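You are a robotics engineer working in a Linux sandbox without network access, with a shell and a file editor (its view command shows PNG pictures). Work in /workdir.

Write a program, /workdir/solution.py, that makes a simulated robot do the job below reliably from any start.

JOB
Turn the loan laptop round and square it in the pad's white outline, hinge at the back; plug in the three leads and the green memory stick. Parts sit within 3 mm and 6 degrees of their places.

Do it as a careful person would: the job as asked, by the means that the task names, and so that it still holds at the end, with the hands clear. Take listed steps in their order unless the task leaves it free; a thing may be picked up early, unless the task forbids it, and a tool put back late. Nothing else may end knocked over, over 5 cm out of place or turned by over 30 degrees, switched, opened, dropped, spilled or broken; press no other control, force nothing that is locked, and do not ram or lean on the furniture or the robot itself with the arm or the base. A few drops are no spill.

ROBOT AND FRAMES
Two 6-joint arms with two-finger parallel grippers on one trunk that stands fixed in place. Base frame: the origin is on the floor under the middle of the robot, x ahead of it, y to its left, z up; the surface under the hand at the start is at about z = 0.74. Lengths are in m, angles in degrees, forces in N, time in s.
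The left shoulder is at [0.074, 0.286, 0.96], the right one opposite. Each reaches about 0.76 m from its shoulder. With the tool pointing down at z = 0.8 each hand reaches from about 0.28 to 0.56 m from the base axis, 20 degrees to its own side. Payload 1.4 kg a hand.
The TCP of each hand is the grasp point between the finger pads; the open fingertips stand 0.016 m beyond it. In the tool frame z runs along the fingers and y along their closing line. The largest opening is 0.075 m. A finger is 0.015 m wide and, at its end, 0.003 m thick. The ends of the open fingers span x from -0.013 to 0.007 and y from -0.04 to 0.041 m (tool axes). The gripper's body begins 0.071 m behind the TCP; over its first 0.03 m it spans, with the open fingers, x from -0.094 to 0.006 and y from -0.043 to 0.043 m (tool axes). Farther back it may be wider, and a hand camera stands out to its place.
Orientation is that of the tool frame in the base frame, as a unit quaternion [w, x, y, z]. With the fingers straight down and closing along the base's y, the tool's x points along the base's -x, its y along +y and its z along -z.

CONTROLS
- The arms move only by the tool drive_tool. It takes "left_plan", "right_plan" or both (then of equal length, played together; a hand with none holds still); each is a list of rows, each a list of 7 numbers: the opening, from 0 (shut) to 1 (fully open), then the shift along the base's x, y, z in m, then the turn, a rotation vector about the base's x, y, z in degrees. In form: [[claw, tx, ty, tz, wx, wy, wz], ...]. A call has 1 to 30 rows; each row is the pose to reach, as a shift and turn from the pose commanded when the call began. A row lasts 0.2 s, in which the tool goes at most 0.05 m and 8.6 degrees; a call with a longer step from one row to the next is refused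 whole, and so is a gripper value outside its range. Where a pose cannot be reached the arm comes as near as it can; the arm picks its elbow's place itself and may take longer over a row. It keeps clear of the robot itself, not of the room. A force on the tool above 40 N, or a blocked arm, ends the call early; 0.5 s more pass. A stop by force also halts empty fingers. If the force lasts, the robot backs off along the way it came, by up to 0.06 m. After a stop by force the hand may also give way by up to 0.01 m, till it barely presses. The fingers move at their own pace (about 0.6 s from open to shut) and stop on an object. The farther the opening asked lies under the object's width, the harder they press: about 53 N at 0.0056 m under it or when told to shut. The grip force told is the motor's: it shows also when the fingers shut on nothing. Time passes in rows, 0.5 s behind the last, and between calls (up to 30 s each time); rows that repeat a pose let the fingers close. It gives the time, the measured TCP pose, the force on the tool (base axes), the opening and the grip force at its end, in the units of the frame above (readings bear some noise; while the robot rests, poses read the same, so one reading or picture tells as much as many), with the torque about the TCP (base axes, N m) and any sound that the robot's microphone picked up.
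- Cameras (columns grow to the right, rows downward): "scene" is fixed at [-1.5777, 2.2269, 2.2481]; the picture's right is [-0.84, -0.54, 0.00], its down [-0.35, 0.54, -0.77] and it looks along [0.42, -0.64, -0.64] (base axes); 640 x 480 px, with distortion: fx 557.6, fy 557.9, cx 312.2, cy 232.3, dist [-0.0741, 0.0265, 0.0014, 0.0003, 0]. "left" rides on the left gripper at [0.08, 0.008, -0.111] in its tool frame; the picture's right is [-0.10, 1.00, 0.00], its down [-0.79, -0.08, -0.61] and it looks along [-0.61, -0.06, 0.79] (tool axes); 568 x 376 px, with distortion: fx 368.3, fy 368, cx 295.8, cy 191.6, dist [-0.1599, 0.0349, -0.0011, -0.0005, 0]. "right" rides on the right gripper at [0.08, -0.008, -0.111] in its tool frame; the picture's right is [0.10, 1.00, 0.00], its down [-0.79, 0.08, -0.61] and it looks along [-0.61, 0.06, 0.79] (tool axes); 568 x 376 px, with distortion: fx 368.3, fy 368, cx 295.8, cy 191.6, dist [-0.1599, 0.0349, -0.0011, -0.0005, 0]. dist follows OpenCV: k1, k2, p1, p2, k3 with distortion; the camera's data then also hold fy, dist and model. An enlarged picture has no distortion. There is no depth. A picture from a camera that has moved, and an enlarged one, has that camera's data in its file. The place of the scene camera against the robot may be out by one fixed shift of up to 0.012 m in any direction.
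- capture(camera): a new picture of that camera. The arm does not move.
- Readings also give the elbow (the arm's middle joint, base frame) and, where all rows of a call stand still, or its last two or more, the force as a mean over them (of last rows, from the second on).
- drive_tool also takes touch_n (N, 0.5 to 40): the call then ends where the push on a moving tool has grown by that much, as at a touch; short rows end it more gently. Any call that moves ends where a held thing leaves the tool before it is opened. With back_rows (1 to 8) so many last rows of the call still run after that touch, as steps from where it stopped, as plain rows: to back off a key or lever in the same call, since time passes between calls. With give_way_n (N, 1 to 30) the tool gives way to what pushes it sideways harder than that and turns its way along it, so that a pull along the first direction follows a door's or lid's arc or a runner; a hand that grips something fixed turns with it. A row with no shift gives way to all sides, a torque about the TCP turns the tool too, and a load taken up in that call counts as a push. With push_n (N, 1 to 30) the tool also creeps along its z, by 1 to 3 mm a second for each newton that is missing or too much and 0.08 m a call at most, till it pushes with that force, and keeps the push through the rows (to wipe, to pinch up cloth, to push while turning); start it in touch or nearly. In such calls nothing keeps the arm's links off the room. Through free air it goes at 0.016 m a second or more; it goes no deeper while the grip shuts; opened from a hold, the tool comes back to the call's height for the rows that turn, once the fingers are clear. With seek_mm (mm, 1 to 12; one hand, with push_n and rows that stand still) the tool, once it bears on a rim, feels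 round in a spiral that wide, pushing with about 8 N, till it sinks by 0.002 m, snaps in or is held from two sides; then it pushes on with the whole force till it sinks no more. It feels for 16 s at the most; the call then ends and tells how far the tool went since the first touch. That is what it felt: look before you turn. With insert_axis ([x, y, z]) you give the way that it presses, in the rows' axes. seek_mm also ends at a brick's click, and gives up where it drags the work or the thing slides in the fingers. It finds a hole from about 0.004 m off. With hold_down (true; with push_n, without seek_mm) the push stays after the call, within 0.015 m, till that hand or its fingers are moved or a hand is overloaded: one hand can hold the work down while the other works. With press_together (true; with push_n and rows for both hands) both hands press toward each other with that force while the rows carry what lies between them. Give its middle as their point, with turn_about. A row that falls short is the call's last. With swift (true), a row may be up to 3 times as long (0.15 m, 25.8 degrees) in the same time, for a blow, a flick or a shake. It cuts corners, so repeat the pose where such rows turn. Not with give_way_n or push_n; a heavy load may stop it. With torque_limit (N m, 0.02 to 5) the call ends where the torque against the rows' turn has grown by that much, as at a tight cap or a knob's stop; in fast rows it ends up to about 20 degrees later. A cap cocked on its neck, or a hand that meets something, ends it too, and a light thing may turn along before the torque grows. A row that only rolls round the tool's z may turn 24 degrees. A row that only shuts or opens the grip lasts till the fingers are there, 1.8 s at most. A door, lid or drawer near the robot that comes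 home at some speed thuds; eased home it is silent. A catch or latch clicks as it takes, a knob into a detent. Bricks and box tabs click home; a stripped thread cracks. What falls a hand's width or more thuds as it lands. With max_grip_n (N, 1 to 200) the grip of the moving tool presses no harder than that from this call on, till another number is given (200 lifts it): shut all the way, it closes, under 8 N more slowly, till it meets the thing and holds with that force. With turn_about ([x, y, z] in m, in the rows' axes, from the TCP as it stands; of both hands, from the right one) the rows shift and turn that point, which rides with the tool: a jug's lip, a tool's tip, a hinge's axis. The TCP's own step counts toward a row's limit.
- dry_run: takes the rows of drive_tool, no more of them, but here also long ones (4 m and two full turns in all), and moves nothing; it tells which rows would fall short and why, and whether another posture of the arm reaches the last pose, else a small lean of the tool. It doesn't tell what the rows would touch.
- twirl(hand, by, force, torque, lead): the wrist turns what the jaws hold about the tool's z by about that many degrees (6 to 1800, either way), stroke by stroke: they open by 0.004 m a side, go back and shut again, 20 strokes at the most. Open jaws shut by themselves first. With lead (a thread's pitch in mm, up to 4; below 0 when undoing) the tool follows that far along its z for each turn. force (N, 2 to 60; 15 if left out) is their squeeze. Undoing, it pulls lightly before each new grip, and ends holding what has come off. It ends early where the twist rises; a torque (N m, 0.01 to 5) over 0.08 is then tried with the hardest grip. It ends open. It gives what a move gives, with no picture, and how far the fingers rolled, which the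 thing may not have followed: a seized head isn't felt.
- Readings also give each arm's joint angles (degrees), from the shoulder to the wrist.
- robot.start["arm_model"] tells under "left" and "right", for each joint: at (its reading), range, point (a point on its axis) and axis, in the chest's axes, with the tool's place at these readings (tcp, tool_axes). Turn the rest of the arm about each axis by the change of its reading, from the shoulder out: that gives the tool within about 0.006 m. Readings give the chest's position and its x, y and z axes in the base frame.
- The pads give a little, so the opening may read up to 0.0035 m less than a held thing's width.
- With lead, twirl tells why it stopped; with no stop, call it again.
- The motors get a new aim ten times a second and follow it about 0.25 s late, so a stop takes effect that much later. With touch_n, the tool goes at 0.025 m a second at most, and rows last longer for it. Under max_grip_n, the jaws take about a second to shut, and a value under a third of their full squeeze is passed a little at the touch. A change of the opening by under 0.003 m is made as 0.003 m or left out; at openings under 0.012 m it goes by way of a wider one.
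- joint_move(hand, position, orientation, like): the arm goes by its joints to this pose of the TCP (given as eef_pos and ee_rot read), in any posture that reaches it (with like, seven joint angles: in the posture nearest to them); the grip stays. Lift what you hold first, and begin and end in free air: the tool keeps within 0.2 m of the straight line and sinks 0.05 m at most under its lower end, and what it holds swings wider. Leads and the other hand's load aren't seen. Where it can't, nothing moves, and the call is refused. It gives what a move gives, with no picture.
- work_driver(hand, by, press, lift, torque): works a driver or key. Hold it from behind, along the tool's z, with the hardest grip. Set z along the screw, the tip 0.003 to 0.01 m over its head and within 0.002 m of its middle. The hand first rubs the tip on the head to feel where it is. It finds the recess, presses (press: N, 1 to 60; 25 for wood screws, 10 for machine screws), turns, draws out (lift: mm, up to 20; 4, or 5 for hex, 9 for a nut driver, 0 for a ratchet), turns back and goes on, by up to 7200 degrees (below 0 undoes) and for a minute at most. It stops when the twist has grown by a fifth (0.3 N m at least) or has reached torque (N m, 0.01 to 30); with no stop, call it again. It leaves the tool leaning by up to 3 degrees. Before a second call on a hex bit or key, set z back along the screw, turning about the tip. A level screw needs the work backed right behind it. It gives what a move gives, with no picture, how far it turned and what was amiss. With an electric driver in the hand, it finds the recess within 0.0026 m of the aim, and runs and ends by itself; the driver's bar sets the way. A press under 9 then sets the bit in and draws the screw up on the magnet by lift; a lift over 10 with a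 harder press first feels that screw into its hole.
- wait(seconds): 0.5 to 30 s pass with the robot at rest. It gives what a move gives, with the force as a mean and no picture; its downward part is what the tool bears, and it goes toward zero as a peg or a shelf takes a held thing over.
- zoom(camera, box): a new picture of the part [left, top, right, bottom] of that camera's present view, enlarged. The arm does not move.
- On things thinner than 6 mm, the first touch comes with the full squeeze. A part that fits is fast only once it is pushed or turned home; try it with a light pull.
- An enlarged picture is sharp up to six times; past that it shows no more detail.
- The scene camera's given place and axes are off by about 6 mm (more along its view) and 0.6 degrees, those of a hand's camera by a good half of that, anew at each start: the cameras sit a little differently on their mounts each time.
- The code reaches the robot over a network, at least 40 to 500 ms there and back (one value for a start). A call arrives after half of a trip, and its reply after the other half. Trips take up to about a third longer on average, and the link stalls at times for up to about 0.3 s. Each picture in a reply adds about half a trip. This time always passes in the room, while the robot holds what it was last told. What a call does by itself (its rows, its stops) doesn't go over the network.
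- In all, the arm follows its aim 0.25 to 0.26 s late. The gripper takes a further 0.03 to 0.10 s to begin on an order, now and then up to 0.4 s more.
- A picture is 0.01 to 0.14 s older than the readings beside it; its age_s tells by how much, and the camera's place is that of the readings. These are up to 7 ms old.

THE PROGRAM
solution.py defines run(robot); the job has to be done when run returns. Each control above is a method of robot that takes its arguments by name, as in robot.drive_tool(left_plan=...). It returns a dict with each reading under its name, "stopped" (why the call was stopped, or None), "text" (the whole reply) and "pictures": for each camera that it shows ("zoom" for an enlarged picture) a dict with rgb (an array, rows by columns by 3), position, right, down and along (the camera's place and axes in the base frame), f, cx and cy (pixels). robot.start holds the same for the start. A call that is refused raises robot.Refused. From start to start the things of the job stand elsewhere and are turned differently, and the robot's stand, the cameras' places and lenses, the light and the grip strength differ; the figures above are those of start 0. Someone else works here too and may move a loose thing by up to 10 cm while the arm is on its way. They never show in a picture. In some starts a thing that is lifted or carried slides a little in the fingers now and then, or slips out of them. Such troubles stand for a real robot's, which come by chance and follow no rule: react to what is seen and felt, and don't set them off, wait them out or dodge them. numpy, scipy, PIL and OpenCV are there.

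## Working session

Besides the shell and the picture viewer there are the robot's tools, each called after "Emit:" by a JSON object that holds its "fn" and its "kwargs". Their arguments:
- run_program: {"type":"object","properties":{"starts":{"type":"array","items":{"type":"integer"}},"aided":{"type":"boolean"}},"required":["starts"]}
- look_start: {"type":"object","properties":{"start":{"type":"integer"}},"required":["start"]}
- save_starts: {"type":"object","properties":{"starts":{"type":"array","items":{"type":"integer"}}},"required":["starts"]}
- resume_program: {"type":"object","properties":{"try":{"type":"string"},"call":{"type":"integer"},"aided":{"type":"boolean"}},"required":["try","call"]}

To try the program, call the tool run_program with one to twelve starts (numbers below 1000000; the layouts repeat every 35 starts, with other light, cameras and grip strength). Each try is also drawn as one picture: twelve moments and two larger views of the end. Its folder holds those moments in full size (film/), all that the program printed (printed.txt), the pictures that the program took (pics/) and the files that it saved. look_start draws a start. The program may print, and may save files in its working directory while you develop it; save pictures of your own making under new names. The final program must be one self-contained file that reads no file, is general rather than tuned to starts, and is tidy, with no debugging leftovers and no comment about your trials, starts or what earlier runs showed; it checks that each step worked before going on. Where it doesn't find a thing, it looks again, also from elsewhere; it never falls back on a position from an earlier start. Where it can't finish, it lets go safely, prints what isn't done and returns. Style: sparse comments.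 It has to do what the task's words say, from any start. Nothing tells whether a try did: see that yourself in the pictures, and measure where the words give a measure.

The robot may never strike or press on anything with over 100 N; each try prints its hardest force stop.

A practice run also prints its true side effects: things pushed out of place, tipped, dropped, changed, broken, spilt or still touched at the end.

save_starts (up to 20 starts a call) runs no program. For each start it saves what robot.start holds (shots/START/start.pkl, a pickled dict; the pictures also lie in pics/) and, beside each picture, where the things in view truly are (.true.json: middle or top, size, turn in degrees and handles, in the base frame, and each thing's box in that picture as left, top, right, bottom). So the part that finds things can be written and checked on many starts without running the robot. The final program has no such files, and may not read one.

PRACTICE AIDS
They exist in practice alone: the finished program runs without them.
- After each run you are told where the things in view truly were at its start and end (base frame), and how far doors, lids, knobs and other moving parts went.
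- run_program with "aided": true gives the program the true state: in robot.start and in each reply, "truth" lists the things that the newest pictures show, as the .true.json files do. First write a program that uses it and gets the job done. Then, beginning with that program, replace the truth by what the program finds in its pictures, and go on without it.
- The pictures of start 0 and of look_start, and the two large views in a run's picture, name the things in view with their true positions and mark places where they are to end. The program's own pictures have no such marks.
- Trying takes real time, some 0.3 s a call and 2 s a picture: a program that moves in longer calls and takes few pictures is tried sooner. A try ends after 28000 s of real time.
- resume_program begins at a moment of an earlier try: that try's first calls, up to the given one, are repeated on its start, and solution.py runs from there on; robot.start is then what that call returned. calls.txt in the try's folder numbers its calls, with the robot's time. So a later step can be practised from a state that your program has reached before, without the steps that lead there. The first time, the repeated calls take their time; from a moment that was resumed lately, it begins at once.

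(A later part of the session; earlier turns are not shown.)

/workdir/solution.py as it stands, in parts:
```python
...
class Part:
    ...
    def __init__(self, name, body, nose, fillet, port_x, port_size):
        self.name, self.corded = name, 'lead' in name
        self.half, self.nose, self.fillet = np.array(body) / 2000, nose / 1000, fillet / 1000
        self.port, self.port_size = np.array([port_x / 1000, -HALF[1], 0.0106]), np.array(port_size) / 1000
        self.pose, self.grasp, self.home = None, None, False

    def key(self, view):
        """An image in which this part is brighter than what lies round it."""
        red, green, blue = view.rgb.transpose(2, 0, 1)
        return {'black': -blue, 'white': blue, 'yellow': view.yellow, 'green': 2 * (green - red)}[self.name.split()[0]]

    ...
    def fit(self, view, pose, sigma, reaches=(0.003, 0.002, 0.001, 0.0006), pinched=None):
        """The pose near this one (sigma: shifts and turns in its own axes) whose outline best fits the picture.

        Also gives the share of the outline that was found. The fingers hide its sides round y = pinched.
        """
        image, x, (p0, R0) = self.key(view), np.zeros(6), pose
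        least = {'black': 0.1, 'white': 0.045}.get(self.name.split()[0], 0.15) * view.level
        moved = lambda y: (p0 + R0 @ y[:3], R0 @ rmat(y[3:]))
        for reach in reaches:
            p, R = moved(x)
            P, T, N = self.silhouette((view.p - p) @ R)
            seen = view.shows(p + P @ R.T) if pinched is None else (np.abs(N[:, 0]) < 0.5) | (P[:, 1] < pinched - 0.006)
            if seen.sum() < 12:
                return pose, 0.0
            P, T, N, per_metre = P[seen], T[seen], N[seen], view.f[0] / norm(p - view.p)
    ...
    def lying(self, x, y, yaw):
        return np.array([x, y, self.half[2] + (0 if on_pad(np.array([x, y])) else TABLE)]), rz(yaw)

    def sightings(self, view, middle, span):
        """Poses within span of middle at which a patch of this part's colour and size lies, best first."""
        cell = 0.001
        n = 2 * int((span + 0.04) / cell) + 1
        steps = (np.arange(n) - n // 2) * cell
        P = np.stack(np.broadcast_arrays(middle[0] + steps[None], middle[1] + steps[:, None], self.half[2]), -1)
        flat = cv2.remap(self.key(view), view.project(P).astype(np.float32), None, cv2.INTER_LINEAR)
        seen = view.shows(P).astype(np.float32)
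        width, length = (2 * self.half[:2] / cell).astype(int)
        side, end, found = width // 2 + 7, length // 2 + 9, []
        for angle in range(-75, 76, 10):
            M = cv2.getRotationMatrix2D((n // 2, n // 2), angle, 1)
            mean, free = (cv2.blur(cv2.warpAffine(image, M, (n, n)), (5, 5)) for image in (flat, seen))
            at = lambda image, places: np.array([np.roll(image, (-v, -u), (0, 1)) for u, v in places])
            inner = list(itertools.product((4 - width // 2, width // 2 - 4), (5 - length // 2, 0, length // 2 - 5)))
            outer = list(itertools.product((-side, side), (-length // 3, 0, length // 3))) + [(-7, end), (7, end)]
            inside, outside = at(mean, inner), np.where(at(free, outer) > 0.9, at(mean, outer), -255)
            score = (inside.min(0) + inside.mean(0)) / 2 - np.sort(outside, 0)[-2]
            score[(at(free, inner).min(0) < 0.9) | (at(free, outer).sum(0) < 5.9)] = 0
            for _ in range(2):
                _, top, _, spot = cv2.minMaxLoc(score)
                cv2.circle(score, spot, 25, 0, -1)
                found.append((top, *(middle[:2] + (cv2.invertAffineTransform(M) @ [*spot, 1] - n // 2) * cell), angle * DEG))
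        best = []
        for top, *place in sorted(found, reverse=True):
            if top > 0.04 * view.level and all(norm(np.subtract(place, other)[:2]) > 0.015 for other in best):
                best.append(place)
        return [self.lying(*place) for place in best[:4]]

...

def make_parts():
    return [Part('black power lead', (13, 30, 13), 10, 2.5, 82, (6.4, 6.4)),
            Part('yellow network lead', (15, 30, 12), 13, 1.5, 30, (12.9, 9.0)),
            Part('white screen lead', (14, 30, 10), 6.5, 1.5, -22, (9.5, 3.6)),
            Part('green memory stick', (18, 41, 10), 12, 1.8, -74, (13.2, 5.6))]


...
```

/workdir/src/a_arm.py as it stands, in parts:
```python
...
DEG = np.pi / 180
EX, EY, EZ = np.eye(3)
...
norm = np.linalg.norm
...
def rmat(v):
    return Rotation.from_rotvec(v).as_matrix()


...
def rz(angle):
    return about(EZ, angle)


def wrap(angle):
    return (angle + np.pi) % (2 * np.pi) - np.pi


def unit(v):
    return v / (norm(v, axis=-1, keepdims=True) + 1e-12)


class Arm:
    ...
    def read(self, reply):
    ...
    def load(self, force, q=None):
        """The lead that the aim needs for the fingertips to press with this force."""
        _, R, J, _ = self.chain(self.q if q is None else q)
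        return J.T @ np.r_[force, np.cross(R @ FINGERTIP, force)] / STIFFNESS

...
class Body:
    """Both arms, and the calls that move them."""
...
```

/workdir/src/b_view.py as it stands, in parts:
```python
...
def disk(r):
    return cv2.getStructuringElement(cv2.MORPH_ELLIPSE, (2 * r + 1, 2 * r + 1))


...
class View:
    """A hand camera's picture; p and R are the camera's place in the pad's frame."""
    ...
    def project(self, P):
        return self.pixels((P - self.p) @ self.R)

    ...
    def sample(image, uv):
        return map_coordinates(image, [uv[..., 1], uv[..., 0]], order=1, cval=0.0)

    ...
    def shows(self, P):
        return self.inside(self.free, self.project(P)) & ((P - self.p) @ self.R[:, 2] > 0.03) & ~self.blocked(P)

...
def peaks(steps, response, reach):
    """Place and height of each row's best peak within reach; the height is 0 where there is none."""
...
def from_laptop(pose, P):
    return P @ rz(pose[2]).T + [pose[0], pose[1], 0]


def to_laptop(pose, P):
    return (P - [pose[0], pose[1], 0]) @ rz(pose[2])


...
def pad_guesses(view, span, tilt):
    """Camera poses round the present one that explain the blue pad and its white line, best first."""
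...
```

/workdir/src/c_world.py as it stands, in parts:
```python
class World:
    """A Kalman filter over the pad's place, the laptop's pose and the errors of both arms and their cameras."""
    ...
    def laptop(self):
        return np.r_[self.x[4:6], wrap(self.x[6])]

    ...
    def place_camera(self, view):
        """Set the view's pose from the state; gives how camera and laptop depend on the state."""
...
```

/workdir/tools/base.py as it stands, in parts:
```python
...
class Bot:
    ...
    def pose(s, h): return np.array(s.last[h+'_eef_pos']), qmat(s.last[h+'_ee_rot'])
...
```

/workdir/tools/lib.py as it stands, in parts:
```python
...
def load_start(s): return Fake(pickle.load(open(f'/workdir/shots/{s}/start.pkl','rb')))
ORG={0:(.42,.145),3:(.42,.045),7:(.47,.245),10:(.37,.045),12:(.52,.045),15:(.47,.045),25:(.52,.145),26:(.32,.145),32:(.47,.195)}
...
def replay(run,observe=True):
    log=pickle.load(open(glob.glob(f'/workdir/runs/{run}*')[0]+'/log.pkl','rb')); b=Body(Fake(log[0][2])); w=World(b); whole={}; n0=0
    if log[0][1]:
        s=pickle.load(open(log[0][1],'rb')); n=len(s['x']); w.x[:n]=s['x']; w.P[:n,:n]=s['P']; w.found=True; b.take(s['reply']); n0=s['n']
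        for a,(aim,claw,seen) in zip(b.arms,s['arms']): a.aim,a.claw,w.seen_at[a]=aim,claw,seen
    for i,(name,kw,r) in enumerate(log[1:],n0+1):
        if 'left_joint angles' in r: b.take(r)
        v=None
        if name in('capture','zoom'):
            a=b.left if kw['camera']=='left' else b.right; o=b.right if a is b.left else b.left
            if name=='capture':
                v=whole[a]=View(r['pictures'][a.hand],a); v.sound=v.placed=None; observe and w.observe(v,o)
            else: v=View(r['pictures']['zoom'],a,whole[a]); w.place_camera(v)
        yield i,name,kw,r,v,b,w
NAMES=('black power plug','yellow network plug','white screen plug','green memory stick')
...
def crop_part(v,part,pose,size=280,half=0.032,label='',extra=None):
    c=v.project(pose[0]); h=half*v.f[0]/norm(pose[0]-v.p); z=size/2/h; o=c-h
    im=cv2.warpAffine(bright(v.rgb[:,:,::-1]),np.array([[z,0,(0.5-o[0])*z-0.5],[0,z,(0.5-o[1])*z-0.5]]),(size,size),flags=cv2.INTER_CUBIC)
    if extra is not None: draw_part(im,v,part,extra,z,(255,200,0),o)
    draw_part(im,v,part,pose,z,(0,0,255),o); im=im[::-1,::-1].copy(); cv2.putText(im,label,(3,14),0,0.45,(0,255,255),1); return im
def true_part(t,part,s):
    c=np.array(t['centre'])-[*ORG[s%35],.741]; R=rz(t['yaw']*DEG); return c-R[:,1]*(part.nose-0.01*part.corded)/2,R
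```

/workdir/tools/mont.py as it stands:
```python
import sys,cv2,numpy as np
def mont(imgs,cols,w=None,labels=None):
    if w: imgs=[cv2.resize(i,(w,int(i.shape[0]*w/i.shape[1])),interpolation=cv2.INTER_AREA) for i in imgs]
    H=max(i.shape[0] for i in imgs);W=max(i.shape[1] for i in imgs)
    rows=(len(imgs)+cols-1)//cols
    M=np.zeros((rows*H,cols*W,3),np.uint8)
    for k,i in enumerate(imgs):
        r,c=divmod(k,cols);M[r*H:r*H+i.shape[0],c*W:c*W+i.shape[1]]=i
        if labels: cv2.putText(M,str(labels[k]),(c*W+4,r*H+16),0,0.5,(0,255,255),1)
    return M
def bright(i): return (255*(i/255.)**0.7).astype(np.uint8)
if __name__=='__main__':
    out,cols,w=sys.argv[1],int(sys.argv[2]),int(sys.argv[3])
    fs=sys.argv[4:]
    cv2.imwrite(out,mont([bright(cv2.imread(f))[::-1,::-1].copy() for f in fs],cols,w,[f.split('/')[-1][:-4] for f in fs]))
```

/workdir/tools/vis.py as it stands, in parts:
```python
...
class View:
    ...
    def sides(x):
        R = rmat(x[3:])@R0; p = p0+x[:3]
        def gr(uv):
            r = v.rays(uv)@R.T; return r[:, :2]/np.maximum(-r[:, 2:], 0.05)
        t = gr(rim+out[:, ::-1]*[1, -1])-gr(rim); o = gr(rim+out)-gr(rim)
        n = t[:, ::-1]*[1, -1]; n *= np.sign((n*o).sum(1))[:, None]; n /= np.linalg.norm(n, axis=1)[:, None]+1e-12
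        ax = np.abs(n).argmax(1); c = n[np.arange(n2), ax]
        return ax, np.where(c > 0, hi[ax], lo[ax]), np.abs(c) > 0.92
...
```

```bash
cd /workdir && python3 - <<'E'
import re
s=open('src/b_wparts.py').read()
a=s.index('    def sightings('); b=s.index('def make_parts')
s=s[:a]+'''    def coloured(self, view, flat):
        """Which cells of a picture of the desk, a millimetre each, have this part's colour."""
        red, green, blue = cv2.GaussianBlur(flat, (0, 0), 1).transpose(2, 0, 1) + 3
        hue, verdure = np.log(blue / red) - view.grey_hue, np.log(green / red) - 0.3 * view.grey_hue
        grey = (np.abs(hue) < 0.3) & (verdure < 0.2)
        if self.colour == 'black':
            return grey & (blue < 0.72 * cv2.morphologyEx(blue, cv2.MORPH_CLOSE, disk(15)))
        if self.colour == 'white':
            return grey & (blue > 1.07 * cv2.morphologyEx(blue, cv2.MORPH_OPEN, disk(15)))
        return (hue < -0.45) & (verdure < 0.2) if self.colour == 'yellow' else (verdure > 0.25) & (green > 1.25 * blue)

    def sightings(self, view, middle, span):
        """Poses within span of middle at which a patch of this part's colour and size lies."""
        steps = np.arange(-span - 0.04, span + 0.04, 0.001)
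        P = np.stack(np.broadcast_arrays(middle[0] + steps[None], middle[1] + steps[:, None], self.half[2]), -1)
        flat = cv2.remap(view.rgb, view.project(P).astype(np.float32), None, cv2.INTER_LINEAR, None, cv2.BORDER_REPLICATE)
        mask = cv2.morphologyEx((self.coloured(view, flat) & view.shows(P)).astype(np.uint8), cv2.MORPH_OPEN, disk(4))
        count, labels, stats, _ = cv2.connectedComponentsWithStats(mask)
        for i in range(1, count):
            if 0.5 < stats[i, 4] / (4e6 * self.half[0] * self.half[1]) < 2.6:
                cells = P[labels == i, :2]
                axis = np.linalg.eigh(np.cov(cells.T))[1][:, 1]
                yaw = wrap(2 * np.arctan2(-axis[0], axis[1])) / 2
                yield from (self.lying(*cells.mean(0), yaw + turn) for turn in (0, np.pi)[:1 + self.corded])

    def contrast(self, view, pose):
        """How much the body, and the boot behind it, stand out from the desk on both sides."""
        image, least = self.key(view), np.inf
        spots = [(y, self.half[2], self.half[0] + 0.008) for y in (-0.008, 0.008)] + [(-0.02, 0, 0.011)] * self.corded
        for y, z, aside in spots:
            P = pose[0] + np.array([[x * aside, y + dy, z * (x == 0)] for x in (0, -1, 1) for dy in (-0.002, 0, 0.002)]) @ pose[1].T
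            within, *sides = view.sample(image, view.project(P)).reshape(3, 3).mean(1)
            least = min(least, within - np.mean(sides))
        return least / view.level

    def find(self, view, middle, span):
        """Poses at which the part seems to lie in this picture, with the share of its outline that shows; best first."""
        sigma = np.array([0.005, 0.005, 0.001, 0.5 * DEG, 0.5 * DEG, 10 * DEG])
        fits = [self.fit(view, guess, sigma) for guess in self.sightings(view, middle, span)]
        return sorted(((share, self.contrast(view, pose), pose) for pose, share in fits), key=lambda fit: -fit[0] - min(fit[1], 0.2) * 3)

    def port_pixel(self, view, laptop):
        """Where the picture shows the middle of this part's empty port, or None."""
        cell, size = 0.00025, self.port_size / 2
        way = to_laptop(laptop, view.p) - self.port
        if self.home or norm(way) > 0.3 or unit(way)[1] > -0.5:
            return None
        on_face = lambda u, v: from_laptop(laptop, self.port + np.multiply.outer(u, EX) + np.multiply.outer(v, EZ))
        grid = lambda margin: np.meshgrid(*(np.arange(-n, n + 1) * cell for n in ((size + margin) / cell).astype(int)))
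        u, v = grid(0.0017)
        rim = np.hypot(u, v) - size[0] if self.colour == 'black' else np.maximum(np.abs(u) - size[0], np.abs(v) - size[1])
        template = np.tanh(rim * view.f[0] / norm(way)).astype(np.float32)
        flat = view.sample(view.lum, view.project(on_face(*grid(0.01)))).astype(np.float32)
        score = cv2.matchTemplate(flat, template, cv2.TM_CCOEFF_NORMED)
        j, i = np.unravel_index(score[1:-1, 1:-1].argmax(), score[1:-1, 1:-1].shape)
        du, dv = (peaks(np.arange(len(line)) / 2 - len(line) // 2 / 2, line[None], 1e3)[0][0] * 2 * cell
                  for line in (score[j + 1], score[:, i + 1]))
        patch = flat[j + 1:, i + 1:][:len(u), :len(u[0])]
        dark = np.median(patch[rim < 0]) < 0.55 * np.percentile(patch[rim > 0.0005], 10)
        clear = view.shows(on_face(u + du, v + dv)[::len(u) - 1, ::len(u[0]) - 1] - 0.0005 * rz(laptop[2])[:, 1]).all()
        return view.project(on_face(du, dv)) if score[j + 1, i + 1] > 0.88 and dark and clear else None


'''+s[b:]
s=s.replace("self.name, self.corded = name, 'lead' in name","self.name, self.colour, self.corded = name, name.split()[0], 'lead' in name")
s=s.replace("[self.name.split()[0]]","[self.colour]").replace(".get(self.name.split()[0],",".get(self.colour,")
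open('src/b_wparts.py','w').write(s)
E
cat > tools/t_find.py <<'E'
from lib import *
ims=[]; parts=make_parts()
for s in range(35):
    rb=load_start(s); b=Body(rb); w=World(b); w.x[:2]=ORG[s]
    for A in (b.right,b.left):
        v=View(rb.start['pictures'][A.hand],A); w.place_camera(v)
        g=pad_guesses(v,0.03,2.5*DEG)
        if g: v.p,v.R=v.p+g[0][:3],rmat(g[0][3:])@v.R
        T={t['name']:t for t in json.load(open(f'shots/{s}/pics/000_{A.hand}.true.json'))['things']}; o=[]
        for n,part in zip(NAMES,parts):
            t0=time.time(); fits=part.find(v,np.array([0,-0.33]),0.2)
            tp=true_part(T[n],part,s) if n in T else None; vis=tp is not None and v.shows(tp[0]+np.array([[0,.02,0],[0,-.02,0],[.01,0,0],[-.01,0,0]])).all()
            if vis or fits: o.append(n[0]+('V' if vis else '-')+':'+','.join('%s%.2f/%.2f'%('' if tp is None or norm(f[2][0]-tp[0])>0.03 else '*' if f[2][1][:,1]@tp[1][:,1]>0.9 else '~',f[0],f[1]) for f in fits[:3]))
            for f in fits[:1]:
                if f[0]>0.3 and n[0] in 'bw': ims.append(crop_part(v,part,f[2],170,label='%d%s %.2f %.2f'%(s,A.hand[0],f[0],f[1])))
        print(s,A.hand[0],len(g),' '.join(o),round(time.time()-t0,2))
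cv2.imwrite('view/a.png',mont(ims[:100],10))
E
./py tools/t_find.py
```

```text
0 r 1 bV:~0.57/0.44,*0.51/1.28,0.40/0.22 yV:*0.95/2.43,~0.94/-0.05 wV:0.60/0.78,*0.56/0.84,0.50/0.75 0.03
0 l 2 b-:0.52/0.70,0.20/0.40,0.34/0.15 wV:*0.39/0.71,0.25/0.31,0.09/0.21 gV:*0.98/2.22 0.03
1 r 1 bV:*0.94/1.17,0.76/0.78,0.79/-0.05 yV:*0.95/2.44,~0.88/0.11 wV:0.52/0.38,0.52/0.38,0.24/0.45 0.03
1 l 1 yV:*0.79/1.54,~0.72/-0.11 wV:0.92/0.40,0.84/0.20,0.81/0.40 gV:*0.65/1.64 0.04
2 r 1 bV:*0.89/0.99,~0.90/-0.56 yV:*0.95/2.08,~0.94/-0.06 wV:*0.78/0.77,0.46/0.31,*0.30/0.07 gV:*0.59/1.91 0.04
2 l 1 yV:*0.63/0.71,~0.65/-0.04 wV:*0.43/0.72,0.27/0.23,0.17/0.35 gV:*0.63/2.01 0.04
3 r 1 b-:*0.84/1.05,~0.63/0.39 yV:*0.88/2.29,~0.81/-0.04 wV:*0.53/0.88,0.43/0.44,0.43/0.20 0.02
3 l 1 yV:*0.66/1.66,~0.72/-0.43 wV:*0.50/0.81,~0.61/-0.24,0.05/-0.08 0.02
4 r 1 b-:*0.64/0.83,~0.59/0.57 yV:*0.70/1.81,~0.69/-0.02 wV:0.59/0.33,*0.55/0.82,0.62/0.14 0.02
4 l 1 yV:*0.61/1.45,~0.66/-0.10 wV:*0.40/0.84,0.32/0.09,0.32/0.07 g-:*0.39/2.02 0.04
5 r 0 bV:0.74/0.83,0.60/0.74 yV:0.69/1.41,0.59/0.83 w-:0.47/0.24,0.49/0.14,0.28/0.28 0.02
5 l 1 bV:*0.77/0.96,~0.83/-0.14,0.34/0.01 yV:*0.67/1.61,~0.73/-0.03 w-:*0.42/0.23,~0.39/0.12,~0.08/0.69 0.03
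6 r 2 bV:*0.90/1.06,~0.87/-0.53 yV:*0.96/2.11,~0.97/-0.04 wV:*0.63/0.71,0.14/0.31,0.11/0.31 0.03
6 l 1 bV:*0.74/1.18,0.48/0.38,~0.80/-0.29 yV:*0.64/1.45,~0.66/-0.08 wV:0.27/0.25,0.14/0.22,0.22/0.14 0.02
7 r 0 b-:0.44/0.08,0.64/-0.17,0.51/-0.17 w-:0.24/0.35,0.22/-0.09 gV:~0.07/1.74 0.04
7 l 1 yV:*0.64/1.44,~0.72/-0.21 wV:0.57/0.31,0.43/0.30,0.39/0.31 0.02
8 r 0 b-:0.48/0.46,0.54/-0.03 0.02
8 l 1 b-:~0.37/0.28,*0.22/0.57,0.35/-0.41 yV:0.69/1.32,0.68/0.77,*0.62/1.32 wV:0.45/0.74,0.14/0.31,*0.57/-0.04 gV:*0.83/2.34 0.04
9 r 2 bV:*0.96/0.92,~0.65/0.27 yV:*1.00/2.02,~1.00/-0.05 wV:*0.65/0.80,0.36/0.28,0.36/0.30 0.03
9 l 1 yV:*0.66/1.83,~0.73/-0.20 wV:0.62/0.10,0.53/0.10,0.32/0.12 0.02
10 r 2 bV:*0.89/1.07,~0.82/-0.24 yV:*0.84/2.79,~0.83/-0.16 wV:*0.54/1.01,~0.51/-0.67,0.00/-1.19 0.03
10 l 1 bV:0.40/0.03,0.22/-0.04,~0.34/-0.19 yV:*0.62/2.05,~0.69/-0.25 w-:*0.63/1.08,0.39/0.05,0.14/0.12 0.02
11 r 1 b-:0.37/0.25,0.36/0.24,0.34/0.31 w-:0.49/0.24,*0.51/0.19,0.49/0.10 gV:*0.57/2.16 0.04
11 l 2 yV:*0.53/0.66,~0.60/-0.10 wV:0.43/0.20,0.36/0.24,*0.35/0.52 0.02
12 r 1 bV:*0.89/1.16,0.62/-0.07,~0.66/-0.13 yV:*0.98/2.17,~0.96/0.00 wV:*0.65/0.84,0.47/-0.09,0.15/-0.06 gV:*0.73/2.50 0.04
12 l 1 b-:0.34/0.26,0.33/0.23,0.21/0.30 wV:*0.37/0.78,0.13/-0.14,~0.48/-0.28 gV:*0.90/2.22 0.04
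13 r 2 w-:~0.38/0.01,*0.25/-0.10,0.11/-0.07 g-:*0.45/1.66 0.04
13 l 1 b-:0.41/0.25,0.42/0.14,0.42/0.10 wV:*0.49/0.46,0.38/0.25,0.36/0.25 gV:*0.81/1.68 0.03
14 r 1 b-:*0.92/0.77,~0.86/-0.44 yV:*0.91/2.15,~0.90/-0.04 wV:*0.52/0.71,0.37/0.35,0.36/0.32 0.03
14 l 1 bV:*0.76/0.78,~0.82/-0.34 w-:0.52/0.35,0.52/0.38,0.34/0.22 0.02
15 r 1 bV:*1.00/1.18,~0.97/-0.35 yV:*0.99/2.40,~0.98/-0.04 wV:*0.64/0.88,0.23/0.38,0.18/0.09 gV:*0.76/2.56 0.04
15 l 1 b-:0.03/0.07,0.00/0.07,*0.53/-0.18 yV:*0.67/1.66,~0.78/-0.30 w-:0.47/0.20,0.39/0.25,0.39/0.27 0.02
16 r 1 b-:0.33/0.11,0.49/-0.14 y-:*0.59/1.51,~0.59/1.57 wV:0.83/0.51,0.78/0.51,*0.62/0.73 0.03
16 l 1 yV:*0.64/1.53,~0.69/-0.28 wV:*0.39/0.72,0.23/0.31,0.22/0.33 0.02
17 r 1 bV:*0.95/1.15,~0.92/-0.38 yV:*0.94/1.88,~0.95/-0.05 wV:*0.56/0.87,0.20/0.19,0.23/0.17 gV:*0.57/1.83 0.04
17 l 1 yV:*0.64/1.73,~0.70/-0.13 wV:0.64/0.29,0.73/0.14,*0.53/0.37 gV:*0.64/1.80 0.04
18 r 1 bV:*0.93/0.93,~0.91/-0.20 yV:*0.97/1.87,~0.91/0.01 wV:*0.57/0.69,0.46/0.33,0.41/0.30 0.03
18 l 1 bV:*0.52/0.53,~0.89/-0.50 yV:*0.64/1.84,~0.69/-0.19 wV:0.54/0.32,0.48/0.34,0.13/0.33 0.02
19 r 2 yV:~0.70/0.70,*0.68/0.88 wV:*0.53/0.72,~0.46/0.46,0.24/0.22 0.03
19 l 1 yV:*0.74/1.52,~0.74/-0.28 wV:*0.37/0.73,0.27/0.28,0.21/0.25 0.02
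20 r 1 bV:*0.71/1.22,~0.40/0.13 yV:*0.73/2.06,~0.68/0.02 wV:0.56/0.27,*0.54/0.81,0.38/0.17 0.02
20 l 3 b-:0.53/0.83,0.45/0.79,0.43/0.66 yV:*0.74/1.90,~0.88/-0.12 wV:0.57/0.32,0.55/0.32,0.46/0.81 gV:*0.89/2.20 0.04
21 r 0 w-:0.44/0.14,0.46/0.13 0.02
21 l 2 bV:*0.88/0.77,~0.91/-1.04 y-:*0.24/1.40,~0.21/0.14,0.32/-0.29 w-:0.31/0.46,0.28/-0.14,0.08/-0.09 0.02
22 r 1 b-:*0.91/0.91,~0.79/-0.24 yV:*0.74/2.17,~0.63/0.01 wV:*0.59/0.67,0.40/0.34,0.40/0.34 0.03
22 l 1 bV:*0.90/0.70,0.20/0.04,0.20/-0.01 yV:*0.68/1.85,~0.87/-0.13 wV:0.47/0.27,0.47/0.30,0.43/0.28 0.02
23 r 1 bV:*0.91/1.17,0.43/0.10,0.41/0.10 yV:*0.96/2.38,~0.97/-0.03 wV:*0.67/0.76,0.09/0.01,0.12/-0.19 0.02
23 l 1 yV:*0.64/1.87,~0.76/-0.15 wV:*0.43/0.69,0.15/0.54,0.15/0.09 gV:*0.65/1.67 0.04
24 r 0 bV:*0.76/0.75,~0.68/0.77 0.02
24 l 1 b-:0.07/-0.04,0.00/-0.06 0.02
25 r 1 bV:*0.90/1.08,~0.86/-1.00 yV:*0.95/2.04,~0.95/-0.04 wV:*0.73/0.71,~0.72/-0.15,0.00/-1.12 gV:*0.82/2.15 0.04
25 l 1 w-:~0.15/0.05,*0.13/-0.06 gV:*0.83/1.84 0.04
26 r 1 bV:*0.94/0.96,~0.92/-0.31 yV:*0.82/1.79,~0.88/-0.03 wV:*0.63/0.71,0.13/-0.00,~0.52/-0.34 0.03
26 l 2 bV:*0.89/0.92,0.01/-0.06,0.00/-0.06 w-:0.62/0.22,0.41/0.06,0.38/0.02 0.02
27 r 1 bV:*0.95/1.09,0.47/0.46,0.53/-0.05 yV:*0.94/1.95,~0.94/-0.07 wV:0.65/0.30,0.59/0.29,0.44/0.29 gV:*0.73/2.27 0.04
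27 l 1 b-:0.50/-0.46,0.10/-0.73 yV:*0.61/1.43,~0.63/-0.18 wV:0.43/0.24,0.41/0.24,0.33/0.23 gV:*0.72/2.10 0.04
28 r 0 bV:0.77/1.13,0.59/0.97 yV:0.40/0.93,0.44/-0.84 0.02
28 l 2 bV:*0.84/0.90,~0.89/-0.56 yV:*0.66/1.71,~0.73/-0.22 wV:*0.42/0.23,~0.29/0.09,0.34/-0.05 0.02
29 r 1 bV:*0.54/1.13,~0.39/0.19 yV:*0.56/1.84,~0.41/-0.03 wV:0.41/0.26,0.40/0.30,0.36/0.28 gV:*0.57/1.86 0.04
29 l 1 b-:0.55/0.21,0.46/0.32,0.41/0.18 wV:*0.38/0.68,0.24/0.24,0.23/0.09 gV:*0.68/1.85 0.04
30 r 1 bV:*0.95/1.02,~0.92/-0.13 yV:*0.95/2.15,~0.95/-0.01 wV:*0.60/0.74,0.51/0.24,0.57/0.06 0.02
30 l 1 bV:*0.76/0.97,~0.82/0.11 yV:*0.61/1.64,~0.69/-0.17 wV:0.94/0.99,0.69/0.20,0.81/0.08 0.02
31 r 1 bV:*0.86/1.12,~0.79/-0.08 yV:*0.96/2.42,~0.96/-0.02 wV:0.80/0.24,0.79/0.24,*0.65/0.68 0.02
31 l 1 bV:*0.77/1.11,0.45/0.44,0.44/0.16 yV:*0.66/2.13,~0.76/-0.19 wV:0.75/0.39,0.67/0.33,0.49/0.41 0.03
32 r 1 bV:*0.78/1.13,~0.59/-0.35 yV:*0.83/1.66,~0.86/-0.02 wV:*0.87/0.72,0.08/0.03,~0.88/-0.26 gV:*0.57/2.23 0.04
32 l 1 wV:*0.44/0.57,0.13/-0.02,0.14/-0.07 gV:*0.67/2.09 0.04
33 r 0  0.02
33 l 1 bV:*0.82/0.94,0.03/-0.01,0.00/-0.01 0.02
34 r 2 bV:*0.94/1.13,~0.87/0.68 yV:*0.97/1.40,~0.90/0.72 w-:0.55/0.07,0.61/0.04,*0.51/-0.31 0.02
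34 l 1 yV:*0.72/1.82,~0.83/-0.39 wV:*0.69/0.80,0.16/0.07,0.15/0.06 0.02
```

```bash
cd /workdir && python3 - <<'E'
s=open('src/b_wparts.py').read()
a=s.index('    def contrast('); b=s.index('    def port_pixel')
s=s[:a]+'''    def contrast(self, view, pose):
        """How much the body, and the boot behind it, stand out from the desk on both sides."""
        image, found = self.key(view), []
        spots = [(y, self.half[2], self.half[0] + 0.009) for y in (-0.008, 0.008)] + [(-0.02, 0, 0.011)] * self.corded
        for y, z, aside in spots:
            P = pose[0] + np.array([[x * aside, y + dy, z * (x == 0)] for x in (0, -1, 1) for dy in (-0.002, 0, 0.002)]) @ pose[1].T
            within, *sides = view.sample(image, view.project(P)).reshape(3, 3).mean(1)
            found += [within - side for side in sides]
        return (np.sort(found)[1] if not self.corded else min(np.sort(found)[1], np.mean(found[-2:]))) / view.level

    def find(self, view, middle, span):
        """Poses at which the part seems to lie in this picture, with the share of its outline that shows; best first."""
        sigma = np.array([0.005, 0.005, 0.001, 0.5 * DEG, 0.5 * DEG, 10 * DEG])
        fits = [self.fit(view, guess, sigma) for guess in self.sightings(view, middle, span)]
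        return sorted(((share, self.contrast(view, pose), pose) for pose, share in fits), key=lambda fit: -fit[0] - min(fit[1], 0.7))

'''+s[b:]
open('src/b_wparts.py','w').write(s)
s=open('tools/t_find.py').read()
s=s.replace("if vis or fits: o.append","fits=[f for f in fits if f[1]>0.15 and f[0]>0.25]\n            if (vis or fits) and n[0] in 'bw': o.append").replace("print(s,A.hand[0],len(g),' '.join(o),round(time.time()-t0,2))","g and o and print(s,A.hand[0],' '.join(o))")
open('tools/t_find.py','w').write(s)
E
./py tools/t_find.py
```

```text
0 r bV:*0.51/1.09,~0.57/0.44 wV:*0.56/0.86,0.60/0.62,0.50/0.61
0 l b-:0.52/0.52 wV:*0.39/0.66
1 r bV:*0.94/1.07,0.76/0.83 wV:
1 l wV:0.92/0.65,0.81/0.63,0.84/0.18
2 r bV:*0.89/0.88 wV:*0.78/0.74
2 l wV:*0.43/0.71
3 r b-:*0.84/0.89,~0.63/0.39 wV:*0.53/0.85,0.43/0.35
3 l wV:*0.50/0.81
4 r b-:*0.64/0.75,~0.59/0.57 wV:*0.55/0.79
4 l wV:*0.40/0.81
5 l bV:*0.77/0.87 w-:*0.42/0.20
6 r bV:*0.90/0.99 wV:*0.63/0.69
6 l bV:*0.74/1.13,0.48/0.38 wV:
7 l wV:*0.38/0.62
8 l b-:~0.37/0.41 wV:0.45/0.44
9 r bV:*0.96/0.85,~0.65/0.27 wV:*0.65/0.77
9 l wV:
10 r bV:*0.89/1.03 wV:*0.54/0.92
10 l bV: w-:*0.63/0.94
11 r w-:*0.51/0.19
11 l wV:*0.35/0.55
12 r bV:*0.89/1.27 wV:*0.65/0.88
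12 l wV:*0.37/0.71
13 l wV:*0.49/0.41
14 r b-:*0.92/0.78 wV:*0.52/0.70,0.37/0.31,0.36/0.27
14 l bV:*0.76/0.84 w-:0.52/0.21,0.52/0.21
15 r bV:*1.00/1.15 wV:*0.64/0.89
15 l w-:0.39/0.16,0.39/0.16
16 r wV:*0.62/0.70
16 l wV:*0.39/0.69
17 r bV:*0.95/1.07 wV:*0.56/0.83
17 l wV:*0.53/0.37
18 r bV:*0.93/0.96 wV:*0.57/0.67,0.46/0.21,0.41/0.21
18 l bV:*0.52/0.63 wV:0.54/0.31,0.48/0.31
19 r wV:*0.53/0.65,~0.46/0.46
19 l wV:*0.37/0.72,0.27/0.28
20 r bV:*0.71/1.10 wV:*0.54/0.76
20 l b-:0.45/1.02,0.43/0.52 wV:0.46/0.28
21 l bV:*0.88/0.77
22 r b-:*0.91/0.91 wV:*0.59/0.63,0.40/0.47,0.40/0.20
22 l bV:*0.90/0.71 wV:*0.39/0.50,0.47/0.20,0.47/0.20
23 r bV:*0.91/1.13 wV:*0.67/0.70
23 l wV:*0.43/0.65
25 r bV:*0.90/0.92 wV:*0.73/0.68
26 r bV:*0.94/0.95 wV:*0.63/0.63
26 l bV:*0.89/1.02
27 r bV:*0.95/0.96,0.47/0.46 wV:0.65/0.18
27 l wV:
28 l bV:*0.84/0.79 wV:*0.42/0.23
29 r bV:*0.54/1.01,~0.39/0.19 wV:
29 l wV:*0.38/0.60
30 r bV:*0.95/0.89 wV:*0.60/0.69
30 l bV:*0.76/0.89 wV:0.94/0.80,0.81/0.28,*0.38/0.67
31 r bV:*0.86/0.98 wV:*0.65/0.68,0.80/0.16,0.79/0.16
31 l bV:*0.77/1.10,0.45/0.36,0.44/0.16 wV:0.75/0.34,0.67/0.33,*0.45/0.46
32 r bV:*0.78/1.02 wV:*0.87/0.71
32 l wV:*0.44/0.55
33 l bV:*0.82/1.04
34 r bV:*0.94/1.06,~0.87/0.68
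34 l wV:*0.69/0.77
```

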